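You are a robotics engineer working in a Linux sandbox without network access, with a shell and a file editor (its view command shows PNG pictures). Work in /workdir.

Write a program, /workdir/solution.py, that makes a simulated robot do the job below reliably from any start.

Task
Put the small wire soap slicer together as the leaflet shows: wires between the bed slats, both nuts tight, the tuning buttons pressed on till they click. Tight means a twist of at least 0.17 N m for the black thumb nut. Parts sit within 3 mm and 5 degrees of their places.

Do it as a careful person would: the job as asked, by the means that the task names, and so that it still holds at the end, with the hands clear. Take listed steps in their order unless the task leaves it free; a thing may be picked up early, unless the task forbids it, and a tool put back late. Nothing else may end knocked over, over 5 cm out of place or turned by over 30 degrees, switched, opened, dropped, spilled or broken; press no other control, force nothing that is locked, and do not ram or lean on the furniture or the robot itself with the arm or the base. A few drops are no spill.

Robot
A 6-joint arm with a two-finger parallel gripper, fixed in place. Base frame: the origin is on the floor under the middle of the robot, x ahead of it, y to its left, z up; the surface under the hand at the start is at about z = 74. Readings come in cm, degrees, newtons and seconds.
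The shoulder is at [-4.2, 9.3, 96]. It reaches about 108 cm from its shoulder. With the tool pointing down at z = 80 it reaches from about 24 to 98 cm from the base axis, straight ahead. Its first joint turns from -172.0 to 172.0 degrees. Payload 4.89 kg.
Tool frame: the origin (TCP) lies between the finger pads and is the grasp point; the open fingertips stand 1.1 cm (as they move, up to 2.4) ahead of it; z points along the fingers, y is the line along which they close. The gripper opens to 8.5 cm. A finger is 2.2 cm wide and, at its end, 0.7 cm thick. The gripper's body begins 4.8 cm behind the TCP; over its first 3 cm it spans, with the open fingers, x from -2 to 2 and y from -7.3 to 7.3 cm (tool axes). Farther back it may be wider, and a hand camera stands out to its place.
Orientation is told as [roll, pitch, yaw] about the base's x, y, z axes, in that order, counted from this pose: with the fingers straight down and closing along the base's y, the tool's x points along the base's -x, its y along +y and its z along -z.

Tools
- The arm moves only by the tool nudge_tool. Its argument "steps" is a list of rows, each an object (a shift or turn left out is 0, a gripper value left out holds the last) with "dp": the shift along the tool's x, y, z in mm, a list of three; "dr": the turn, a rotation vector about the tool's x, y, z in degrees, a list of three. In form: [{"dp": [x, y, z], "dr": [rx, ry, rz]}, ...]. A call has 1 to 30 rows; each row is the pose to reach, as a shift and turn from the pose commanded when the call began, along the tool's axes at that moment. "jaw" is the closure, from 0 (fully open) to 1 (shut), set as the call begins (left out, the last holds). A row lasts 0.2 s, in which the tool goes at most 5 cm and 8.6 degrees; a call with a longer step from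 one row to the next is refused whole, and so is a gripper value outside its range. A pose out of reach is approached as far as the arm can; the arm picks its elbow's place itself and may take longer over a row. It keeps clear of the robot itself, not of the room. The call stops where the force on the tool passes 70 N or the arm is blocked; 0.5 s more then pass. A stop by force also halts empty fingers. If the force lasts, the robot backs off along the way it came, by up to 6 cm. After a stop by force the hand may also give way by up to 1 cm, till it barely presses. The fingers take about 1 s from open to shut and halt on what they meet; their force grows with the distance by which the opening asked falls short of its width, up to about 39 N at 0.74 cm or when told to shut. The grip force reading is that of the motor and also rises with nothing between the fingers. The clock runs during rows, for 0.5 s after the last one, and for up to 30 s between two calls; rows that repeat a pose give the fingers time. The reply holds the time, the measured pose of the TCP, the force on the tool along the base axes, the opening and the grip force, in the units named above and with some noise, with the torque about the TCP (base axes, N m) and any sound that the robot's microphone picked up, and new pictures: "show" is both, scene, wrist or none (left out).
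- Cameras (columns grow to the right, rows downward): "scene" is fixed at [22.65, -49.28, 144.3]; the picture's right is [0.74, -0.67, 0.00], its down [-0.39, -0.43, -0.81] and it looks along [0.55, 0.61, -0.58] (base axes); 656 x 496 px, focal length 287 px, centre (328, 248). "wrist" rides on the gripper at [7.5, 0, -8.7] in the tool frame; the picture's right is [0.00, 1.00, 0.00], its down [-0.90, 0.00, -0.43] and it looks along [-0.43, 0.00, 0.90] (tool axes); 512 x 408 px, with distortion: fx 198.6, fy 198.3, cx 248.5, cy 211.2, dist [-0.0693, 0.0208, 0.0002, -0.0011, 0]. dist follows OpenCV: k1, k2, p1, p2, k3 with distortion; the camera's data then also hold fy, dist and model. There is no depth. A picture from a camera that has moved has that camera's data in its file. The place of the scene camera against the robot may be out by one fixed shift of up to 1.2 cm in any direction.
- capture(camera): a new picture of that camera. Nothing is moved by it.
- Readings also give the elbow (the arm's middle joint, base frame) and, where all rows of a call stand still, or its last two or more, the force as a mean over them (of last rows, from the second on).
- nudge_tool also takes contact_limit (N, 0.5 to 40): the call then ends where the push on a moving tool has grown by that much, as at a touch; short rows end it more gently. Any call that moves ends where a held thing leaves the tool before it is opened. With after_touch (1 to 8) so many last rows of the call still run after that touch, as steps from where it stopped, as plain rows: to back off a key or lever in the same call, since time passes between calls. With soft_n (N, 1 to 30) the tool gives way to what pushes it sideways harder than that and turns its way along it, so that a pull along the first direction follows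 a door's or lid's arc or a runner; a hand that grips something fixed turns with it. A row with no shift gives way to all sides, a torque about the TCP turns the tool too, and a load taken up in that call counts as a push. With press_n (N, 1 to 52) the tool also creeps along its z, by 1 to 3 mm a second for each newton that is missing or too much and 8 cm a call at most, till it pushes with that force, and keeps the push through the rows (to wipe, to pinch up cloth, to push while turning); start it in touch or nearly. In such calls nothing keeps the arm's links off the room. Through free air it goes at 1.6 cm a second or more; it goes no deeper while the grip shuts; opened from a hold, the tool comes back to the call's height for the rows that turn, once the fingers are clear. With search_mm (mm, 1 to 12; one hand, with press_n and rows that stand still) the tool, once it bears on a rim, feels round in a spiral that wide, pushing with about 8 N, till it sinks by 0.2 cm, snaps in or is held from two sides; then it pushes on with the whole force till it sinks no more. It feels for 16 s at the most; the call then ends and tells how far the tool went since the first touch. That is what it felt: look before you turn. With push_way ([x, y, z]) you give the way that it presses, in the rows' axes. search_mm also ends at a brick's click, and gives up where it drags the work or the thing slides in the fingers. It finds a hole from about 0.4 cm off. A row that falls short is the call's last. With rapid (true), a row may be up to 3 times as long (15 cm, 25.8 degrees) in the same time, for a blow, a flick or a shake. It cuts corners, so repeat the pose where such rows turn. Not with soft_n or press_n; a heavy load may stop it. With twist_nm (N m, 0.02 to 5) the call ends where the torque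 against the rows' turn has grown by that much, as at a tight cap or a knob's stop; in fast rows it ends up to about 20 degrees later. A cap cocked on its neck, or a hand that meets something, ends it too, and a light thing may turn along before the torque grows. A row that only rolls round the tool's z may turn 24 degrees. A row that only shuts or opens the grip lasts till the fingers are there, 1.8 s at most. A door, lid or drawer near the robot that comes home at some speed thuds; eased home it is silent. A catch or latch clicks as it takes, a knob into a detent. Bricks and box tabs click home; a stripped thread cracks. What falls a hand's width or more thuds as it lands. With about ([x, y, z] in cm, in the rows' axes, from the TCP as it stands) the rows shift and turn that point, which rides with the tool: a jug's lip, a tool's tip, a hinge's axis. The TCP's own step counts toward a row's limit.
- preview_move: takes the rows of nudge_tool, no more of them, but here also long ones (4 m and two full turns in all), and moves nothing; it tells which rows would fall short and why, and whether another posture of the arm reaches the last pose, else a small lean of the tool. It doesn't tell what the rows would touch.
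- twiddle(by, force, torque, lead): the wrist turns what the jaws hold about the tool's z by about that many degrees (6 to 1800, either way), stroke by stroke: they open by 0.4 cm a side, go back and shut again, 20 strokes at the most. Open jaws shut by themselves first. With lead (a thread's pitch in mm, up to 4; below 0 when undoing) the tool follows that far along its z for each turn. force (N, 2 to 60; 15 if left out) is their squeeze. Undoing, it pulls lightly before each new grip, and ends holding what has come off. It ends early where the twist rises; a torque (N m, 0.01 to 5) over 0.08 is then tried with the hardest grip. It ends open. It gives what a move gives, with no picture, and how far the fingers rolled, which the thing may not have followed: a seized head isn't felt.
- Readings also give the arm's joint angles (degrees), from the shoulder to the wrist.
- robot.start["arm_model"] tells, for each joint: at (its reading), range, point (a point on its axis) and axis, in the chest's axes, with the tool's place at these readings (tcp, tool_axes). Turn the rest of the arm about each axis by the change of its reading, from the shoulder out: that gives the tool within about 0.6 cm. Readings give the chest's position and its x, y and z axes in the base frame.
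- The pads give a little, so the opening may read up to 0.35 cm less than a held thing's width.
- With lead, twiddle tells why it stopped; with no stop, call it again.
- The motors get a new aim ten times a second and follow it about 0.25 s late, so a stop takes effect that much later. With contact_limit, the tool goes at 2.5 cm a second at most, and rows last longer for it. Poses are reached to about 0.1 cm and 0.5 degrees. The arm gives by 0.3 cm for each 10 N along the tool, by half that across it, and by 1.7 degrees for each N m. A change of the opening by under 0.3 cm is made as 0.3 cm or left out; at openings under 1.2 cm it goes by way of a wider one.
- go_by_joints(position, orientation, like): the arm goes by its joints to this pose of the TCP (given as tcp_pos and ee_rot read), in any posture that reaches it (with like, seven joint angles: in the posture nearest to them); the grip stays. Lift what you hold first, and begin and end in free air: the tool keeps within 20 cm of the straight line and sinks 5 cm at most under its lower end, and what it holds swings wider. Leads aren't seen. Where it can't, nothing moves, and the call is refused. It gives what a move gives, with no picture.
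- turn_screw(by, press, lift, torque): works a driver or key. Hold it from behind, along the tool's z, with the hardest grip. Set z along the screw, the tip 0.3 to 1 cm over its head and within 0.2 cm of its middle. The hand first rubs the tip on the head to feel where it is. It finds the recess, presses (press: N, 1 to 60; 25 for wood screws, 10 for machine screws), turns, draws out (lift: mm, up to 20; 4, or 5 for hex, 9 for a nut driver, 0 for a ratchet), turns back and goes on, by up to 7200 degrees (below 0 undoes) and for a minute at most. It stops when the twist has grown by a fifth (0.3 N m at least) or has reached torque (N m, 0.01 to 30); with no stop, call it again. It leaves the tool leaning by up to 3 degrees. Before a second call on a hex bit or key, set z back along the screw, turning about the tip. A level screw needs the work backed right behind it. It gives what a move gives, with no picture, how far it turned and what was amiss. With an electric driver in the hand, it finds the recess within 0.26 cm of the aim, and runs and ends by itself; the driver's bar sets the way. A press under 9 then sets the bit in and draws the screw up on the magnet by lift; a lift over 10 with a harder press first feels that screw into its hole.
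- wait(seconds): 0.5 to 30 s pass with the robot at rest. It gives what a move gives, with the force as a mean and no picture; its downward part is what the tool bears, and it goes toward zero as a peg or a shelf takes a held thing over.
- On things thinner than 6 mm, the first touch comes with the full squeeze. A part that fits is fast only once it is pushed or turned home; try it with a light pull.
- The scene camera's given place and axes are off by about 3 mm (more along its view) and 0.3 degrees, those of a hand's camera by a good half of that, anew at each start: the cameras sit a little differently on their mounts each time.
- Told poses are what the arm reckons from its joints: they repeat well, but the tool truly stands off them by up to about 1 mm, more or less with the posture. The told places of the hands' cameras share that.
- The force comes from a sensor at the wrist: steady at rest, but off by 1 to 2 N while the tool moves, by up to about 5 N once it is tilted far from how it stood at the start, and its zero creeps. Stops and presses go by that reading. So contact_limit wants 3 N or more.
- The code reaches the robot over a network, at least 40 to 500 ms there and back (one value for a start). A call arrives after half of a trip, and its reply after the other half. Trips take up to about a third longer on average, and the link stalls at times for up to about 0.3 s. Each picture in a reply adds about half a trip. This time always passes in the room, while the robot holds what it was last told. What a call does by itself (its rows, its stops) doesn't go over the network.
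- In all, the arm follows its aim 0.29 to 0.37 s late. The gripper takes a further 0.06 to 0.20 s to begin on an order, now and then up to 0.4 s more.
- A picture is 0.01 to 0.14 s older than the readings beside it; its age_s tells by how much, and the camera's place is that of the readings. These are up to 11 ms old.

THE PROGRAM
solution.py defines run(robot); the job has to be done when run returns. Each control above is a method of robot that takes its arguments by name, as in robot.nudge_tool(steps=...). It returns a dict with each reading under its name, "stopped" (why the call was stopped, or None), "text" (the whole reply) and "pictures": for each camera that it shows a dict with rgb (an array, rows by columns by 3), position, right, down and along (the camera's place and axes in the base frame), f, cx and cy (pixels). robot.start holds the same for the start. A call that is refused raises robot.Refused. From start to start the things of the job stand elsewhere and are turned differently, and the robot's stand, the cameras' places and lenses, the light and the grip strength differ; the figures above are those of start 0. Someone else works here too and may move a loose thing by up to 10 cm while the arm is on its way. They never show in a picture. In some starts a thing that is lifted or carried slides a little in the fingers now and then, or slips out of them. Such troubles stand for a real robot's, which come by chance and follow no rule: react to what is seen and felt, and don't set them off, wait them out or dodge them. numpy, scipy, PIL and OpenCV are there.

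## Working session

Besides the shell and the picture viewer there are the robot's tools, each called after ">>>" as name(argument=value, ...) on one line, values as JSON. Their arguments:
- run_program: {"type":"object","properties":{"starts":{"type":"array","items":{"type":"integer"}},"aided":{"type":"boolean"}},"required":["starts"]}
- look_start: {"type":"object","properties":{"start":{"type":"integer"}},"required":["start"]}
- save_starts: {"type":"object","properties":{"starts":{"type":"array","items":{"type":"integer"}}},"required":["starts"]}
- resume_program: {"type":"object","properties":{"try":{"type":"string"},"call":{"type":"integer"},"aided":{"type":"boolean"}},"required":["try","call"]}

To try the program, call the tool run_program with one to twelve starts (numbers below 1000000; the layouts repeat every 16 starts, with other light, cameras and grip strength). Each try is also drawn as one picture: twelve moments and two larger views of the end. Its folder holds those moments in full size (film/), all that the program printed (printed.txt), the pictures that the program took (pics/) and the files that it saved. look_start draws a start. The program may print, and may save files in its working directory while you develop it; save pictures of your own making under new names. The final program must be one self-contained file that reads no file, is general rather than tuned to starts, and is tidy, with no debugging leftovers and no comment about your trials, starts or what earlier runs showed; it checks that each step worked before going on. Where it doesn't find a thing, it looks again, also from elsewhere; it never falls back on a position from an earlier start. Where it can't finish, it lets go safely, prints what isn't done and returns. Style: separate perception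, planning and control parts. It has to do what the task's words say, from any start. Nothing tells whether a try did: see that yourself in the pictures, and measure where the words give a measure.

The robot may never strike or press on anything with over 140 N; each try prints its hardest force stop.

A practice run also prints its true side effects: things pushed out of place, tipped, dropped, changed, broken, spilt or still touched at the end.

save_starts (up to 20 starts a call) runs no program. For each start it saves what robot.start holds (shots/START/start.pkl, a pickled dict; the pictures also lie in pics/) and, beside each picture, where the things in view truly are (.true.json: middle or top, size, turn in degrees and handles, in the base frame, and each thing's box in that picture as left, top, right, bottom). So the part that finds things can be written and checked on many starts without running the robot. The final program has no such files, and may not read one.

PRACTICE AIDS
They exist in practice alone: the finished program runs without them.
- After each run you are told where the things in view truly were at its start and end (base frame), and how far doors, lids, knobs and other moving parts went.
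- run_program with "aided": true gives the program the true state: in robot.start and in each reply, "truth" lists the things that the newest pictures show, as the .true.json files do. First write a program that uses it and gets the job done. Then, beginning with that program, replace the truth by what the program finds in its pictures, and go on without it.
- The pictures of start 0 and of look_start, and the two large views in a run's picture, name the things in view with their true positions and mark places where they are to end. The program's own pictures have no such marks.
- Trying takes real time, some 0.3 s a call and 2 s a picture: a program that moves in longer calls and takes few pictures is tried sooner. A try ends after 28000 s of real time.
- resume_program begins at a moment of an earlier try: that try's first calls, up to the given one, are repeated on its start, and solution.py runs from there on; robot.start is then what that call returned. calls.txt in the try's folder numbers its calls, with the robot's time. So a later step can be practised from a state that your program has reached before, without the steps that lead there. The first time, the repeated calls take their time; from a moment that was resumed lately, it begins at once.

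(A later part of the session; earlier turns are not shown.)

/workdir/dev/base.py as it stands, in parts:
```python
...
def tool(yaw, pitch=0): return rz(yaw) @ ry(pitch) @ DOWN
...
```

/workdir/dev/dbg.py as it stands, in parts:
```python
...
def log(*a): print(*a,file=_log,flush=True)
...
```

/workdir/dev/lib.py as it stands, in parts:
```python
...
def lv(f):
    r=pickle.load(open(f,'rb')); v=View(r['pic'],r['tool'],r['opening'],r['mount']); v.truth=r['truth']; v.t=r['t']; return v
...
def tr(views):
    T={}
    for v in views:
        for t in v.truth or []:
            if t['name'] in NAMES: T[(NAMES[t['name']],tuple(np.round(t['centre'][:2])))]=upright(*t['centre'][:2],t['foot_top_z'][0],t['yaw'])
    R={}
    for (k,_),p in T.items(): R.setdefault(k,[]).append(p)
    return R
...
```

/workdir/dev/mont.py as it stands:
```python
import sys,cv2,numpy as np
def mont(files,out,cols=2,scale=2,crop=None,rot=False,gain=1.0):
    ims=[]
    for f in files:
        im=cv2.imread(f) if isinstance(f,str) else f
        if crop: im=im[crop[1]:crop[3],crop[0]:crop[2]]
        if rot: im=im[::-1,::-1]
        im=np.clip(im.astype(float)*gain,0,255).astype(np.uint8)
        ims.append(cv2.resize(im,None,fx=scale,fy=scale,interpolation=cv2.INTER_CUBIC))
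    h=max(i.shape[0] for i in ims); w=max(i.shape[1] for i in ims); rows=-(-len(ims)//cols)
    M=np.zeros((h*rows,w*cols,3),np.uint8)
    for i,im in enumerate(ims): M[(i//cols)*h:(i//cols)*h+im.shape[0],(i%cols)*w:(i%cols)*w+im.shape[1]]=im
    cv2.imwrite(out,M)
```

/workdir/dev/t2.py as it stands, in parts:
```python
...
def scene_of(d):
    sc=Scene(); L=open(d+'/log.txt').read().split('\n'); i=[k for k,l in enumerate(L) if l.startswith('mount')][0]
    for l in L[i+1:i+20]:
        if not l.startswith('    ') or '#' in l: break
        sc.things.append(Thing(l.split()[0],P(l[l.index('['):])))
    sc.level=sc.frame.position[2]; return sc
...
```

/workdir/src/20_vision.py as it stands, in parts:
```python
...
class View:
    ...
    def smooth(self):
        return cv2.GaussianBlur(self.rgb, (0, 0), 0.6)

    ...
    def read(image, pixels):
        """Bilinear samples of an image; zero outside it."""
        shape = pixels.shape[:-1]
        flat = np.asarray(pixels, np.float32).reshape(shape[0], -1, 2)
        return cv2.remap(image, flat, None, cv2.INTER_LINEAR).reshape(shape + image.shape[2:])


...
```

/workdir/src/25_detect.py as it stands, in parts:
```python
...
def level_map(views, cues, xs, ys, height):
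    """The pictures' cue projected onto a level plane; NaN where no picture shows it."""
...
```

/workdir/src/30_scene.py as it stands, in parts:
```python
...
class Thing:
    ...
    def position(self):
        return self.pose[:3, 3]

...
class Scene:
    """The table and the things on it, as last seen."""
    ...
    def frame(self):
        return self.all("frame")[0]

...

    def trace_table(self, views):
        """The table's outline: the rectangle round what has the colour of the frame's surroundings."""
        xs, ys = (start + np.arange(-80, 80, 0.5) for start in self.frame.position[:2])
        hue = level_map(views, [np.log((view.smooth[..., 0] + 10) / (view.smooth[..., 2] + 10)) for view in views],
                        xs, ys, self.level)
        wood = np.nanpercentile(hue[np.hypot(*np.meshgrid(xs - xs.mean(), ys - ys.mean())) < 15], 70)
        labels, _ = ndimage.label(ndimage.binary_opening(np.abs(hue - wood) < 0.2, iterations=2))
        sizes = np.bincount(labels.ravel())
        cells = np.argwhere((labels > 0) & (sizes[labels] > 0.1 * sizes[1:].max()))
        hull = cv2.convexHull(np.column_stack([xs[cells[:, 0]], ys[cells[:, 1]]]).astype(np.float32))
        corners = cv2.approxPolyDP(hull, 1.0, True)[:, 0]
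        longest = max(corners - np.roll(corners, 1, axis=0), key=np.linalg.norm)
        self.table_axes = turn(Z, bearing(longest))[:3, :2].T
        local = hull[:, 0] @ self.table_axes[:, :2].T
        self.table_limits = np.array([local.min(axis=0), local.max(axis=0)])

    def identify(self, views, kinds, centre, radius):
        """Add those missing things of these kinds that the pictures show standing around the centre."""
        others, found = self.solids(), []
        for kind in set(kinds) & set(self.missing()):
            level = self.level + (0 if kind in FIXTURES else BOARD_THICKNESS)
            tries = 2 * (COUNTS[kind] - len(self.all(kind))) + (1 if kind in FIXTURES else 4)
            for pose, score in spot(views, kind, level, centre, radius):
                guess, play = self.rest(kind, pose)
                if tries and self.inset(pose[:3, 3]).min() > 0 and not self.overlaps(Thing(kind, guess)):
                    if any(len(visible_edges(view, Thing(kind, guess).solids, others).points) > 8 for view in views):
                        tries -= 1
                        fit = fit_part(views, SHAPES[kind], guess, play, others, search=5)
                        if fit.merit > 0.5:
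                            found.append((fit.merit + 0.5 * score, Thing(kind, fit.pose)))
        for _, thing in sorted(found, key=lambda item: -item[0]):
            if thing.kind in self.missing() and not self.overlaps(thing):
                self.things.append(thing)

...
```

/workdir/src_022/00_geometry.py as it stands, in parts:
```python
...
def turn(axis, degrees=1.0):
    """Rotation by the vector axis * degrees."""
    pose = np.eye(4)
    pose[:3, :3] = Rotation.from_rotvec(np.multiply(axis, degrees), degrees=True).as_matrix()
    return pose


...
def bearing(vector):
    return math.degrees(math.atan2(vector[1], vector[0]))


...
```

```bash
cd /workdir && cat dev/lib.py dev/t2.py dev/twall.py dev/tcomp.py; ls runs | tail -30; ls shots
```

```text
import glob,pickle,sys,json,os,time
sys.path.insert(0,'/workdir/dev')
from mont import mont
for _f in sorted(glob.glob('/workdir/src/*.py')): exec(compile(open(_f).read(),_f,'exec'))
np.set_printoptions(precision=3,suppress=True,linewidth=160)
def tool_of(r):
    T=shift(*r['tcp_pos']); T[:3,:3]=Rotation.from_euler('xyz',r['ee_rot'],degrees=True).as_matrix()@np.diag([-1.,1,-1]); return T
def old_view(f,opening=8.5):
    r=pickle.load(open(f,'rb')); v=View(r['pictures']['wrist'],np.eye(4),opening); v.tool=v.told@inverse(LENS); return v
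def draw(view,items,scale=3,crop=None,mask=False,gain=1.0,others=()):
    im=np.clip(view.rgb[...,::-1]*gain,0,255).astype(np.uint8)
    if mask: im[view.clear<.5]=(im[view.clear<.5]*.6+[0,0,90]).astype(np.uint8)
    im=cv2.resize(im,None,fx=scale,fy=scale,interpolation=cv2.INTER_CUBIC)
    P=[]
    for shape,pose in items:
        e=visible_edges(view,[s.moved(pose) for s in shape],others)
        if not len(e.points): continue
        m,w=match_edges(view,e,1.5)
        for p,mm,ww in zip(e.pixels,m,w):
            q=(p+.5)*scale-.5; P.append(q)
            cv2.circle(im,(int(q[0]*16),int(q[1]*16)),16,(0,0,255) if ww>.5 and abs(mm)<1 else (255,0,0),-1,cv2.LINE_AA,4)
    if crop=='auto' and P:
        P=np.array(P); lo=np.maximum(P.min(0)-12*scale,0).astype(int); hi=(P.max(0)+12*scale).astype(int); im=im[lo[1]:hi[1],lo[0]:hi[0]]
    elif crop and crop!='auto': im=im[crop[1]*scale:crop[3]*scale,crop[0]*scale:crop[2]*scale]
    return im
def show(p): return '[%.3f %.3f %.3f | yaw %.2f lean %.2f]'%(*p[:3,3],bearing(p[:3,0]),lean(p))
def lv(f):
    r=pickle.load(open(f,'rb')); v=View(r['pic'],r['tool'],r['opening'],r['mount']); v.truth=r['truth']; v.t=r['t']; return v
NAMES={'slicer frame':'frame','four wire arm':'arm','bed slat':'slat','bearing strap':'strap','black thumb nut':'nut','tuning button':'button','slicer arm board':'board','slicer parts board':'board','soap slicer leaflet':'leaflet'}
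def tr(views):
    T={}
    for v in views:
        for t in v.truth or []:
            if t['name'] in NAMES: T[(NAMES[t['name']],tuple(np.round(t['centre'][:2])))]=upright(*t['centre'][:2],t['foot_top_z'][0],t['yaw'])
    R={}
    for (k,_),p in T.items(): R.setdefault(k,[]).append(p)
    return R
def survey(n): return [lv(f) for f in sorted(glob.glob('/workdir/runs/0[12][09]_start%d/v*.pkl'%n))]
exec(open('/workdir/dev/lib.py').read())
import re
def P(s):
    v=[float(x) for x in re.findall(r'-?\d+\.?\d*',s)]; return upright(*v[:4])
def scene_of(d):
    sc=Scene(); L=open(d+'/log.txt').read().split('\n'); i=[k for k,l in enumerate(L) if l.startswith('mount')][0]
    for l in L[i+1:i+20]:
        if not l.startswith('    ') or '#' in l: break
        sc.things.append(Thing(l.split()[0],P(l[l.index('['):])))
    sc.level=sc.frame.position[2]; return sc
if __name__=='__main__':
  for d in sorted(glob.glob('runs/02[23]*')):
    sc=scene_of(d); V=[lv(f) for f in sorted(glob.glob(d+'/v*.pkl'))[:5]]
    V=[v for v in V if bearing(v.tool[:3,3]-(6,0,0))>20]; sc.level=74
    sc.trace_table(V); print(d[-2:],int(d[-2:])%16,len(V),'%.1f'%bearing(sc.table_axes[0]),sc.table_limits.T.round(1).tolist())
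  sc=scene_of('runs/023_start57'); fr=upright(39.77,51.05,73.72,-162)
  sc.things=[t for t in sc.things if t.kind in('board','leaflet')]+[t for t in sc.all('button') if t.position[0]<14]+[Thing('frame',fr)]+[Thing(k,fr@s,s) for k in('slat','arm','strap','nut') for s in SEATS[k]]
  V=[lv('runs/023_start57/v04%d.pkl'%k) for k in(2,3)]; print(sc.measure_frame(V)); t0=time.time()
  C=sc.candidates(V,'button',np.array([30,62,0]),22); print([(c.centre,show(c.pose)) for c in C],time.time()-t0)
  W=[lv('runs/024_start57/v00%d.pkl'%k) for k in(2,5,7)]
  for w in W: w.remount(V[0].mount)
  th=C[0]; sc.things.append(th); print(sc.resolve(th,W),th.centre,th.pose[:3,2],time.time()-t0,[socket_shows([w],p,Solids(sc.solids([th]))) for w in W for p in (th.pose,flipped('button',th.pose))])
  sc=scene_of('runs/023_start61'); fr=sc.frame.pose
  sc.things=[t for t in sc.things if t.kind not in('arm','slat')]+[Thing('slat',fr@s,s) for s in SEATS['slat']]
  V=[lv('runs/023_start61/v03%d.pkl'%k) for k in(1,2)]; print(sc.measure_frame(V)); t0=time.time()
  C=sc.candidates(V,'arm',np.array([26,73,0]),22); print([(c.centre,show(c.pose)) for c in C],time.time()-t0)
exec(open('/workdir/dev/lib.py').read())
import re
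for n in range(16,32):
    V=survey(n)[:5]; T=tr(V)
    sc=Scene(); sc.things=[Thing('frame',T['frame'][0])]; sc.trace_table(V)
    (c,wh,a)=cv2.minAreaRect(sc.outline)
    a=(a+90)%90-90
    u=turn(Z,a)[:2,0]; v=turn(Z,a)[:2,1]; o=sc.outline[:,0]
    # wall foot
    us=np.arange(45,90,0.25); vs=np.arange(0,35,1.0)
    P=us[:,None,None]*np.append(u,0)+vs[None,:,None]*np.append(v,0)
    g=V[0] if abs(bearing(V[0].tool[:3,3]))<20 else V[-1]
    px=g.project(P); val=g.read(g.smooth.mean(axis=2),px); ok=g.read(g.clear,px)>.99
    d=np.where(ok[4:]&ok[:-4],val[4:]-val[:-4],0); foot=us[2:-2][d.argmax(axis=0)][d.max(axis=0)>30]
    st=[(p[:2,3]@u).round(1) for p in T.get('strap',[])]
    print(n%16,'angle %.1f'%a,'u %.1f..%.1f v %.1f..%.1f'%((o@u).min(),(o@u).max(),(o@v).min(),(o@v).max()),'wall',np.median(foot) if len(foot) else None,'straps',st,'slat',max((p[:2,3]@u).round(1) for p in T['slat']),'buttons',min((p[:2,3]@u).round(1) for p in T['button']))
k=Kinematics(pickle.load(open('shots/8/start.pkl','rb'))); print(vars(k))
u=turn(Z,-45)[:3,0]
for p in((91.55,25.8),(93.25,21.5)):
    tool=hand_pose((*p,88),0); pan=k.posture(tool)[0]; w=tool[:3,3]-k.offset*turn(Z,pan)[:3,1]-k.link*turn(Z,pan)[:3,0]
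    print(pan,w,w@u,tool[:3,3]@u)
exec(open('/workdir/dev/lib.py').read())
import re
def P(s):
    v=[float(x) for x in re.findall(r'-?\d+\.?\d*',s)]; return upright(*v[:4])
def events(d):
    order=[(k,s) for k in SEATS for s in SEATS[k]]; n=-1; rel=False; held=None; ev=[]
    for l in open(d+'/log.txt'):
        if l.startswith('> install'): n+=1; rel=False
        elif l.startswith('> release'): rel=True
        elif l.startswith('> mount'): rel=False
        elif l.startswith('> draw'): ev=[]
        elif l.startswith('  fit') and n>=0:
            k=l.split("'")[1]; vs=eval(re.search(r"\] (\[[\d, ]+\])",l)[1]); pose=P(l[l.rindex('['):])
            if k=='frame' or (k=='arm' and order[n][0]=='button'):
                ev.append((vs[0],order[:n+rel],None if rel else held,pose if k=='frame' else pose@inverse(ARM_SEAT),order[n],rel))
            else: held=(k,pose)
    return ev
if __name__=='__main__':
  for d in sys.argv[1:]:
    ev=events(d); est=ev[1][3]; ref=est; print(d)
    for n,seated,held,pose,(kind,seat),rel in ev[1:]:
        v=lv(d+'/v%03d.pkl'%n); o=[s.moved(held[1]) for s in SHAPES[held[0]]] if held else []
        out=[]
        for kinds in ((),('slat','strap','nut'),('slat','strap','nut','arm','button')):
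            sh=SHAPES['frame']+[s.moved(se) for k,se in seated if k in kinds for s in SHAPES[k]]
            oo=o+[s.moved(ref@se) for k,se in seated if k not in kinds for s in SHAPES[k]]
            f=fit_part([v],sh,ref,(0.3,0.3,0.04,0.05,0.05,1.5),oo)
            e=(inverse(ref)@f.pose@seat-seat)[:3,3]
            out.append('%5.2f %5.2f %5.2f s%.2f n%4d'%(e[0],e[1],twist_between(ref,f.pose)[5],f.support,f.count))
        print('%3d %-6s %s  '%(n,kind,'R' if rel else ' '),' | '.join(out))
019_start19
019_start20
019_start21
019_start22
019_start23
020_start24
020_start25
020_start26
020_start27
020_start28
020_start29
020_start30
020_start31
021_start43
022_start32
022_start35
022_start46
023_start48
023_start49
023_start50
023_start52
023_start53
023_start54
023_start55
023_start56
023_start57
023_start58
023_start60
023_start61
024_start57
0
1
10
11
12
13
14
15
2
3
4
5
6
7
8
9
```

View /workdir/start0/pics/000_scene.png

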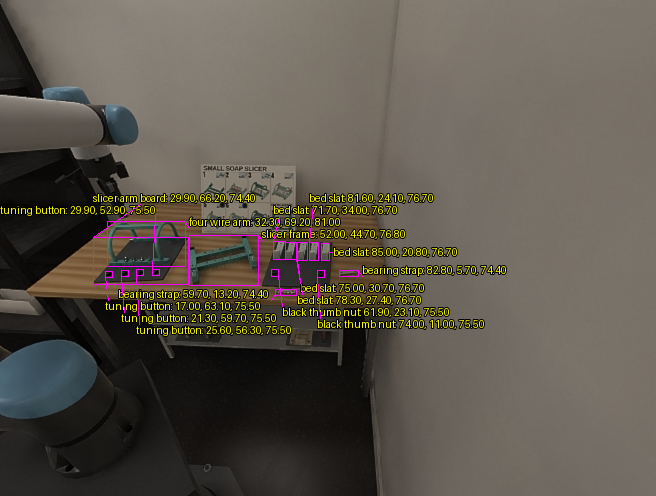

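```bash
cd /workdir && python - <<'E'
import re
s=open('src/30_scene.py').read()
a=s.index("    def trace_table(self, views):"); b=s.index("    def identify(self")
new='''    def trace_table(self, views):
        """The table's outline: the rectangle round what has the colour of the frame's surroundings."""
        xs, ys = (start + np.arange(-80, 80, 0.5) for start in self.frame.position[:2])
        hue = level_map(views, [np.log((view.smooth[..., 0] + 10) / (view.smooth[..., 2] + 10)) for view in views],
                        xs, ys, self.level)
        wood = np.nanpercentile(hue[np.hypot(*np.meshgrid(xs - xs.mean(), ys - ys.mean())) < 15], 70)
        labels, _ = ndimage.label(ndimage.binary_opening(np.abs(hue - wood) < 0.2, iterations=2))
        sizes = np.bincount(labels.ravel())
        top = (labels > 0) & (sizes[labels] > 0.1 * sizes[1:].max())
        cells = np.argwhere(top & ~ndimage.binary_erosion(top))
        rim = np.column_stack([xs[cells[:, 0]], ys[cells[:, 1]]])
        headings = np.radians(bearing(self.frame.position) + np.arange(-60, 60, 0.25))
        depths = rim @ np.array([np.cos(headings), np.sin(headings)])
        on_front_edge = depths < np.percentile(depths, 1, axis=0) + 0.8
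        front = rim[on_front_edge[:, on_front_edge.sum(axis=0).argmax()]]
        self.table_axes = turn(Z, bearing(np.linalg.svd(front - front.mean(axis=0))[2][0]))[:3, :2].T
        local = rim @ self.table_axes[:, :2].T
        self.table_limits = np.array([local.min(axis=0), local.max(axis=0)])

'''
open('src/30_scene.py','w').write(s[:a]+new+s[b:])
E
cat > dev/t3.py <<'E'
exec(open('/workdir/dev/t2.py').read().split("if __name__")[0])
for d in sorted(glob.glob('runs/02[0-3]*'))+sorted(glob.glob('runs/019*')):
    V=[lv(f) for f in sorted(glob.glob(d+'/v*.pkl'))[:5]]
    if d[5:8] in('019','020'): sc=Scene(); sc.things=[Thing('frame',tr(V)['frame'][0])]
    else: sc=scene_of(d)
    sc.level=74; out=[]
    for W in ([v for v in V if bearing(v.tool[:3,3]-(6,0,0))>20],V):
        sc.trace_table(W); s=np.sign(sc.table_axes[0,0])
        out.append('%d %.1f %s'%(len(W),bearing(s*sc.table_axes[0]),np.sort(s*sc.table_limits.T).round(1).tolist()))
    print(d[-2:],int(d[-2:])%16,*out)
E
python dev/t3.py
```

```text
24 8 4 -44.7 [[-67.3, 59.5], [62.6, 132.1]] 5 -44.8 [[-67.5, 59.3], [62.6, 132.0]]
25 9 4 -44.9 [[-72.2, 54.0], [47.8, 116.6]] 5 -44.9 [[-72.2, 54.0], [47.7, 116.6]]
26 10 4 -44.8 [[-71.9, 54.1], [57.9, 126.8]] 5 -44.9 [[-71.9, 54.0], [57.8, 126.5]]
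27 11 4 -45.1 [[-57.3, 69.9], [52.7, 122.4]] 5 -45.2 [[-57.4, 69.8], [52.7, 122.5]]
28 12 4 -45.0 [[-60.0, 70.1], [62.5, 132.6]] 5 -45.0 [[-60.1, 70.0], [62.5, 132.5]]
29 13 4 -44.9 [[-72.5, 53.7], [48.1, 116.7]] 5 -44.9 [[-72.6, 53.7], [48.0, 116.7]]
30 14 4 -44.5 [[-72.1, 55.0], [67.1, 136.9]] 5 -44.7 [[-72.3, 54.6], [66.9, 136.7]]
31 15 4 -44.8 [[-72.4, 54.3], [57.8, 126.8]] 5 -44.8 [[-72.5, 54.2], [57.7, 126.8]]
43 11 4 -44.8 [[-56.9, 69.5], [52.8, 121.1]] 5 -45.0 [[-57.1, 69.1], [52.6, 121.2]]
32 0 4 -45.0 [[-56.9, 68.9], [48.1, 116.7]] 5 -45.0 [[-57.0, 68.9], [47.8, 116.8]]
35 3 4 -44.6 [[-67.0, 59.7], [62.3, 131.8]] 5 -44.8 [[-67.3, 59.3], [62.1, 131.9]]
46 14 4 -44.4 [[-71.6, 55.0], [67.2, 136.7]] 5 -44.8 [[-72.0, 54.4], [66.8, 137.0]]
48 0 4 -45.0 [[-57.3, 68.9], [47.8, 116.8]] 5 -45.1 [[-57.4, 68.9], [47.8, 116.9]]
49 1 4 -44.7 [[-57.5, 68.9], [62.7, 131.9]] 5 -45.1 [[-58.0, 68.6], [62.4, 131.7]]
50 2 4 -44.6 [[-57.2, 70.1], [57.6, 127.1]] 5 -44.8 [[-57.4, 69.8], [57.5, 127.0]]
52 4 4 -44.8 [[-76.4, 48.9], [52.5, 120.8]] 5 -45.0 [[-76.6, 48.6], [52.6, 120.5]]
53 5 4 -44.9 [[-62.2, 63.7], [53.0, 121.4]] 5 -44.9 [[-62.3, 64.0], [52.8, 121.4]]
54 6 4 -44.9 [[-62.0, 63.9], [52.8, 121.6]] 5 -45.0 [[-62.0, 63.9], [52.7, 121.6]]
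55 7 4 -45.1 [[-72.1, 54.1], [52.5, 121.0]] 5 -45.1 [[-72.2, 54.0], [52.4, 121.0]]
56 8 4 -44.7 [[-66.5, 58.9], [62.4, 130.5]] 5 -44.8 [[-66.7, 59.0], [62.2, 131.4]]
57 9 4 -44.9 [[-72.9, 54.1], [48.1, 117.3]] 5 -45.0 [[-73.0, 54.3], [48.0, 117.3]]
58 10 4 -44.4 [[-71.5, 54.1], [58.0, 126.0]] 5 -44.6 [[-71.7, 54.1], [57.9, 126.0]]
60 12 4 -44.5 [[-56.7, 70.4], [62.5, 132.2]] 5 -44.8 [[-57.0, 69.7], [62.3, 132.2]]
61 13 4 -45.0 [[-72.2, 54.1], [48.4, 117.1]] 5 -45.0 [[-72.3, 54.3], [48.4, 117.0]]
16 0 4 -45.2 [[-57.3, 68.6], [47.6, 116.3]] 5 -45.2 [[-57.4, 68.6], [47.6, 116.4]]
17 1 4 -44.7 [[-57.3, 69.0], [62.9, 131.6]] 5 -44.8 [[-57.5, 68.8], [62.8, 131.5]]
18 2 4 -45.2 [[-57.7, 69.2], [58.0, 127.4]] 5 -45.2 [[-58.8, 69.1], [58.0, 127.5]]
19 3 4 -44.6 [[-67.5, 60.0], [63.0, 132.8]] 5 -44.8 [[-67.9, 59.5], [62.8, 132.5]]
20 4 4 -44.6 [[-77.0, 49.4], [53.0, 122.1]] 5 -44.6 [[-77.0, 49.4], [53.0, 122.1]]
21 5 4 -45.0 [[-62.6, 63.9], [53.0, 121.9]] 5 -45.0 [[-62.7, 63.9], [53.0, 122.3]]
22 6 4 -44.7 [[-62.4, 63.8], [52.9, 122.0]] 5 -44.8 [[-62.5, 63.7], [52.8, 122.3]]
23 7 4 -45.1 [[-72.5, 54.0], [53.0, 122.1]] 5 -45.1 [[-72.5, 54.0], [53.0, 121.8]]
```

```bash
cd /workdir && grep -n -A45 "install button" runs/023_start50/log.txt | head -52 | cut -c1-170; grep -h -B1 -A8 "> start_thread" runs/023_start50/log.txt | head -24 | cut -c1-170; python dev/sum.py 023 | grep -c NOTHREAD; python dev/sum.py 022 023 | grep "^ nut" | cut -c1-220
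```

```text
487:> install button [-4.29 -9.80 4.85|0.0 0.0]
488-> mount button[41.73 55.12 75.22|0.0 0.0] [-4.29 -9.80 4.85|0.0 0.0]
489-> pick button[41.73 55.12 75.22|0.0 0.0] [-4.29 -9.80 4.85|0.0 0.0]
490-    #314 813s nudge19 {'jaw': 0.68} z8.44 F[ 0.5  1.1 -0.3] Tz0.00 w2.73 g0 
491-    #315 814s nudge1 {'show': 'wrist'} z8.48 F[ 0.3  1.  -0.3] Tz0.00 w2.73 g0 
492-  fit ['button'] [46] [-0.03 -0.01  0.    0.    0.    0.  ] s1.00 n38 [41.69 55.11 75.23|0.0 0.0]
493-    #316 815s nudge3  z5.94 F[0.4 0.9 0.1] Tz0.01 w2.73 g0 
494-    #317 817s nudge5 {'contact_limit': 6} z3.96 F[0.3 0.8 0.1] Tz0.01 w2.73 g0 
495-    #318 819s nudge3 {'jaw': 1.0} z3.97 F[0.5 0.6 0.1] Tz0.00 w1.76 g43 
496-    #319 820s nudge3  z6.51 F[ 0.1  1.  -1.2] Tz0.00 w1.76 g43 
497-> lower_onto [-4.29 -9.80 4.85|135.0 0.0]
498-    #320 824s nudge15  z10.15 F[ 0.3  1.  -1.2] Tz0.00 w1.76 g42 
499-    #321 825s nudge1 {'show': 'wrist'} z10.16 F[ 0.4  0.9 -0.6] Tz0.00 w1.76 g42 
500-  fit ['button'] [47] [-0.14 -0.01 -0.04  0.01 -0.1  -0.  ] s0.67 n12 [53.68 48.00 81.38|85.6 0.1]
501-  fit ['frame'] [47] [ 0.05 -0.01  0.02  0.01  0.03  0.09] s0.79 n910 [63.93 51.28 74.45|-49.1 0.0]
502-    #322 827s go_by  z9.84 F[0.6 1.  0. ] Tz-0.01 w1.76 g43 
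503-    #323 829s nudge9 {'contact_limit': 5} z8.80 F[ 0.7  1.2 -0.5] Tz-0.01 w1.76 g42 ["stopped in row 7: the force on the tool changed by as much as was asked; the com
504-< lower_onto 0.72 [-0.08 -0.03  0.72 -0.11  0.03  0.17]
505-    #324 830s go_by  z9.58 F[ 0.8  1.1 -1.3] Tz-0.01 w1.76 g43 
506-> lower_onto [-4.29 -9.80 4.85|135.0 0.0]
507-    #325 831s nudge3  z10.22 F[ 0.4  0.7 -1. ] Tz-0.02 w1.76 g43 
508-    #326 832s nudge1 {'show': 'wrist'} z10.21 F[ 0.5  0.9 -0.8] Tz-0.01 w1.76 g42 
509-  fit ['button'] [48] [ 0.05 -0.03 -0.01  0.02 -0.02 -0.  ] s0.86 n14 [53.72 48.13 81.42|86.1 0.1]
510-  fit ['frame'] [48] [-0.02  0.02  0.03  0.01  0.02 -0.01] s0.79 n910 [63.93 51.31 74.45|-49.1 0.0]
511-    #327 834s go_by  z9.89 F[ 0.5  1.3 -0.7] Tz0.00 w1.76 g43 
512-    #328 836s nudge9 {'contact_limit': 5} z8.77 F[ 0.5  1.4 -0.6] Tz-0.01 w1.76 g43 ["stopped in row 7: the force on the tool changed by as much as was asked; the com
513-< lower_onto 0.67 [-0.06 -0.03  0.67 -0.08 -0.    0.17]
514-    #329 837s go_by  z9.62 F[ 0.6  1.  -1. ] Tz-0.01 w1.76 g42 
515-> lower_onto [-4.29 -9.80 4.85|135.0 0.0]
516-    #330 838s nudge3  z10.19 F[ 0.4  1.3 -1. ] Tz-0.02 w1.76 g43 
517-    #331 839s nudge1 {'show': 'wrist'} z10.19 F[ 0.5  1.2 -1.1] Tz-0.02 w1.76 g43 
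518-  fit ['button'] [49] [-0.   -0.01 -0.03  0.01 -0.14  0.  ] s1.00 n14 [53.74 48.08 81.37|86.1 0.2]
519-  fit ['frame'] [49] [ 0.01 -0.    0.03  0.01  0.02 -0.01] s0.80 n910 [63.94 51.30 74.45|-49.1 0.0]
520-    #332 840s go_by  z9.89 F[ 0.5  0.9 -1. ] Tz-0.01 w1.76 g43 
521-    #333 843s nudge9 {'contact_limit': 5} z8.78 F[ 0.7  1.6 -0.8] Tz-0.01 w1.76 g43 ["stopped in row 8: the force on the tool changed by as much as was asked; the com
522-< lower_onto 0.66 [-0.03 -0.    0.66 -0.07 -0.14  0.18]
523-    #334 844s go_by  z8.79 F[ 0.7  1.1 -0.9] Tz-0.02 w1.76 g43 
524-    #335 850s nudge2 {'press_n': 8, 'search_mm': 3} z8.26 F[0.  0.8 6.6] Tz0.00 w1.76 g43 ['the tool went since the first touch: [-0.13, -0.14, 0.02]', 'stopped in ro
525-> release
526-    #336 850s go_by  z8.26 F[ 1.2  1.3 -0.3] Tz0.00 w1.76 g43 
527-    #337 852s nudge3 {'jaw': 0.68} z8.26 F[ 0.6  1.2 -0.5] Tz-0.01 w2.73 g0 
528-    #338 853s nudge3  z11.78 F[ 0.3  1.2 -1.1] Tz-0.01 w2.73 g0 
529-> press_button button[53.73 48.12 79.30|85.9 0.0]
530-    #339 855s nudge3 {'jaw': 1.0} z11.76 F[ 0.6  1.3 -1.1] Tz-0.02 w0.00 g32 
531-    #340 856s go_by  z10.52 F[ 1.1  1.1 -0.1] Tz0.00 w0.00 g32 
532-    #341 859s nudge8 {'contact_limit': 4} z8.94 F[0.4 1.  0.4] Tz0.00 w0.00 g33 
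--
545:> install button [-1.43 -9.80 4.85|0.0 0.0]
546-> mount button[37.19 58.26 75.22|-0.0 0.0] [-1.43 -9.80 4.85|0.0 0.0]
547-> pick button[37.19 58.26 75.22|-0.0 0.0] [-1.43 -9.80 4.85|0.0 0.0]
548-    #351 872s nudge14 {'jaw': 0.68} z8.46 F[ 0.2  1.  -0.5] Tz-0.01 w2.67 g0 
549-    #352 873s nudge1 {'show': 'wrist'} z8.48 F[ 0.2  1.  -0.4] Tz0.00 w2.67 g0 
< lower_onto 0.61 [ 0.05  0.04  0.61 -0.24  0.18  0.07]
> start_thread
    #179 377s go_by  z8.63 F[ 0.3  0.8 -0.5] Tz0.03 w2.43 g42 
    #180 380s nudge8  z8.60 F[-4.7 -1.4  0.8] Tz0.02 w2.43 g43 
    #181 381s nudge3  z8.60 F[-3.2 -0.5 -4.7] Tz0.02 w2.43 g43 
    #182 382s nudge1  z8.60 F[-3.8 -1.6  1.1] Tz-0.01 w2.43 g43 
< start_thread True
> screw_down nut[64.41 65.61 79.90|22.7 0.3] [-10.40 9.90 4.90|162.0 0.0]
    #183 386s nudge15 {'jaw': 0.61} z8.55 F[-0.2  0.6  0. ] Tz-0.01 w3.32 g0 
    #184 390s nudge10 {'twist_nm': 0.1, 'jaw': 1.0} z8.54 F[-5.7 -0.5  0.4] Tz0.02 w2.43 g43 
--
< lower_onto 0.57 [-0.01 -0.    0.57 -0.13  0.05  0.29]
> start_thread
    #250 607s go_by  z8.63 F[ 1.   0.7 -0.3] Tz0.01 w2.48 g43 
    #251 610s nudge8  z8.64 F[-2.3 -3.1  1.4] Tz0.01 w2.48 g43 
    #252 611s nudge3  z8.64 F[-1.  -1.5 -4. ] Tz-0.02 w2.48 g43 
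    #253 612s nudge1  z8.64 F[-2.7 -2.   0.3] Tz-0.03 w2.48 g43 
< start_thread True
> screw_down nut[78.11 49.89 79.91|-31.2 0.3] [10.40 9.90 4.90|108.0 0.0]
    #254 616s nudge15 {'jaw': 0.61} z8.64 F[ 0.2  0.7 -0.6] Tz-0.01 w3.35 g0 
    #255 620s nudge10 {'twist_nm': 0.1, 'jaw': 1.0} z8.63 F[0.2 1.1 1.5] Tz0.02 w2.48 g42 
0
 nut | 0.57(1,5) T0.3 | 0.68(0,-4) ! screw_down Mishap('the nut is not on its stud') low:nut39=0.00 ! pick Mishap('a nut is not where it was') SEARCH ! pick Mishap('stopped on the way: stopped in row 21: the force on the
 nut | 0.56(-6,-1) T0.27 low:frame47=0.58 | 0.59(1,1) T0.3 
 nut | 0.57(-3,-1) T0.27 | 0.61(4,-6) T0.32 
 nut | 0.53(11,-4) T0.29 | 0.58(7,-5) T0.31 
 nut | 0.6(5,3) T0.28 | 0.64(7,-1) T0.28 
 nut | 0.67(-8,-3) 0.91(5,3) 0.79(0,4) FEEL 0.79(-4,4) FEEL 0.93(-8,-4) FEEL ! mount Mishap('a nut does not go into its seat') PUT_BACK 0.61(5,4) T0.29 | 0.57(-1,0) T0.28 
 nut | 0.56(2,0) T0.27 | 0.57(-2,8) T0.27 
 nut | ! lower_onto Mishap('a nut slipped from the fingers') SEARCH 0.84(-8,-1) 0.61(-6,4) T0.3 | heard: thud', 'stopped in row  ! lower_onto Mishap('a nut slipped from the fingers') SEARCH 0.61(3,2) T0.37 
 nut | 0.22(5,8) T0.31 | 0.54(-5,-2) T0.3 
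 nut | 0.59(-6,2) T0.29 | 0.56(-2,6) T0.31 
 nut | 0.58(1,-1) T0.29 | 0.46(1,0) T0.27 
 nut | 0.56(-3,9) T0.29 | 0.47(-1,-1) T0.35 
 nut | ! pick Mishap('the fingers did not close on the part') low:nut37=0.05 ! pick Mishap('a nut is not where it was') SEARCH 0.56(3,6) T0.29 | 0.57(0,3) T0.27 
```

```bash
cd /workdir && sed -n 532,544p runs/023_start50/log.txt | cut -c1-200; grep -h -B2 "snap" runs/023_start5[0458]/log.txt | grep snap | cut -c1-70 | head -20; grep -h "search_mm" runs/02[23]*/log.txt | cut -c1-330
```

```text
    #341 859s nudge8 {'contact_limit': 4} z8.94 F[0.4 1.  0.4] Tz0.00 w0.00 g33 
    #342 860s nudge1  z8.92 F[-0.3  0.5  5.8] Tz0.00 w0.00 g32 
    #343 861s nudge1  z8.94 F[-0.8 -0.2 10. ] Tz0.00 w0.00 g33 
    #344 862s nudge1  z8.94 F[-0.8  0.7 14.3] Tz0.01 w0.00 g33 
    #345 862s nudge1  z8.91 F[-3.8 -2.1 20.8] Tz0.01 w0.00 g33 
    #346 864s nudge1  z8.90 F[-1.7 -2.  24.5] Tz0.01 w0.00 g33 
    #347 864s nudge1  z8.77 F[-4.7 -1.7 27.8] Tz0.00 w0.00 g33 ['heard: snap']
    #348 865s nudge1  z9.73 F[ 0.6  1.1 -0.9] Tz-0.02 w0.00 g32 
    #349 867s nudge3  z12.68 F[ 0.9  0.6 -0.8] Tz-0.01 w0.00 g32 
< press_button True
    #350 868s nudge1 {'show': 'wrist'} z12.69 F[ 0.6  0.8 -1.1] Tz-0.01 w0.00 g32 
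  fit ['frame'] [50] [ 0.01  0.03  0.   -0.    0.04 -0.1 ] s0.80 n1126 [63.98 51.31 74.43|-49.2 0.0]
  fit ['button'] [50] [-0.03  0.03 -0.07 -0.    0.01 -0.  ] s0.92 n31 [53.72 48.12 79.21|85.8 0.0]
    #347 864s nudge1  z8.77 F[-4.7 -1.7 27.8] Tz0.00 w0.00 g33 ['heard
    #371 904s nudge1  z8.80 F[-2.9 -0.5 19. ] Tz0.01 w0.00 g32 ['heard
    #399 950s nudge1  z8.82 F[-2.9 -1.4 13.2] Tz0.02 w0.00 g33 ['heard
    #429 999s nudge1  z8.79 F[-3.1 -3.  22.4] Tz0.01 w0.00 g32 ['heard
    #291 754s nudge1  z8.77 F[-4.2 -3.8 20.6] Tz0.02 w0.00 g29 ['heard
    #314 794s nudge1  z8.79 F[-3.4  0.4 13.8] Tz0.02 w0.00 g29 ['heard
    #339 836s nudge1  z8.77 F[-5.9 -3.9 26.6] Tz0.05 w0.00 g29 ['heard
    #373 891s nudge1  z8.77 F[-4.5 -2.8 19.8] Tz0.03 w0.00 g29 ['heard
    #314 766s nudge1  z8.90 F[-3.6 -4.8 22.5] Tz0.01 w0.00 g11 ['heard
    #343 806s nudge1  z8.89 F[-3.6 -4.4 18.6] Tz0.05 w0.00 g11 ['heard
    #368 841s nudge1  z8.88 F[-4.1 -5.6 23.6] Tz0.03 w0.00 g11 ['heard
    #391 874s nudge1  z8.90 F[-2.5 -3.7 14.5] Tz0.03 w0.00 g10 ['heard
    #310 822s nudge1  z8.74 F[-2.6 -4.1 28.4] Tz-0.01 w0.00 g30 ['hear
    #339 872s nudge1  z8.74 F[-3.6 -4.2 20.4] Tz-0.01 w0.00 g31 ['hear
    #363 913s nudge1  z8.72 F[-2.8 -3.7 17.2] Tz0.00 w0.00 g31 ['heard
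    #388 955s nudge1  z8.73 F[-3.  -4.6 21.3] Tz0.01 w0.00 g31 ['heard
    #343 835s nudge2 {'press_n': 8, 'search_mm': 3} z7.73 F[-0.1 -0.2  7.3] Tz0.00 w1.79 g24 ['the tool went since the first touch: [-0.13, -0.13, 0.02]', 'stopped in row 2: it sank and bears again, or is held from two sides; the commanded pose is now the measured one']
    #379 893s nudge2 {'press_n': 8, 'search_mm': 3} z7.71 F[-0.1  0.4  7.4] Tz0.02 w1.79 g24 ['the tool went since the first touch: [-0.17, -0.07, -0.66]', 'stopped in row 2: it sank and bears again, or is held from two sides; the commanded pose is now the measured one']
    #416 956s nudge2 {'press_n': 8, 'search_mm': 3} z7.68 F[-0.3 -0.3  7.9] Tz0.01 w1.79 g24 ['the tool went since the first touch: [0.03, 0.09, 0.0]', 'stopped in row 2: it sank and bears again, or is held from two sides; the commanded pose is now the measured one']
    #146 302s nudge2 {'press_n': 8, 'search_mm': 3} z8.78 F[-1.3 -0.6  7.5] Tz0.02 w2.48 g43 ['the tool went since the first touch: [-0.01, -0.02, -0.01]', 'stopped in row 2: it sank and bears again, or is held from two sides; the commanded pose is now the measured one']
    #153 314s nudge2 {'press_n': 8, 'search_mm': 3} z8.79 F[-1.3 -0.7  7.3] Tz-0.03 w2.48 g42 ['the tool went since the first touch: [-0.01, -0.02, -0.01]', 'stopped in row 2: it sank and bears again, or is held from two sides; the commanded pose is now the measured one']
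    #160 339s nudge2 {'press_n': 8, 'search_mm': 3} z8.82 F[0.7 1.  6.3] Tz-0.02 w2.48 g43 ['the tool went since the first touch: [-0.43, -0.04, -0.1]']
    #335 850s nudge2 {'press_n': 8, 'search_mm': 3} z8.26 F[0.  0.8 6.6] Tz0.00 w1.76 g43 ['the tool went since the first touch: [-0.13, -0.14, 0.02]', 'stopped in row 2: it sank and bears again, or is held from two sides; the commanded pose is now the measured one']
    #136 314s nudge2 {'press_n': 8, 'search_mm': 3} z6.53 F[-1.1 -1.7  4.8] Tz0.02 w1.61 g41 ['the tool went since the first touch: [-0.06, 0.03, -1.54]', 'stopped in row 2: it sank and bears again, or is held from two sides; the commanded pose is now the measured one']
```

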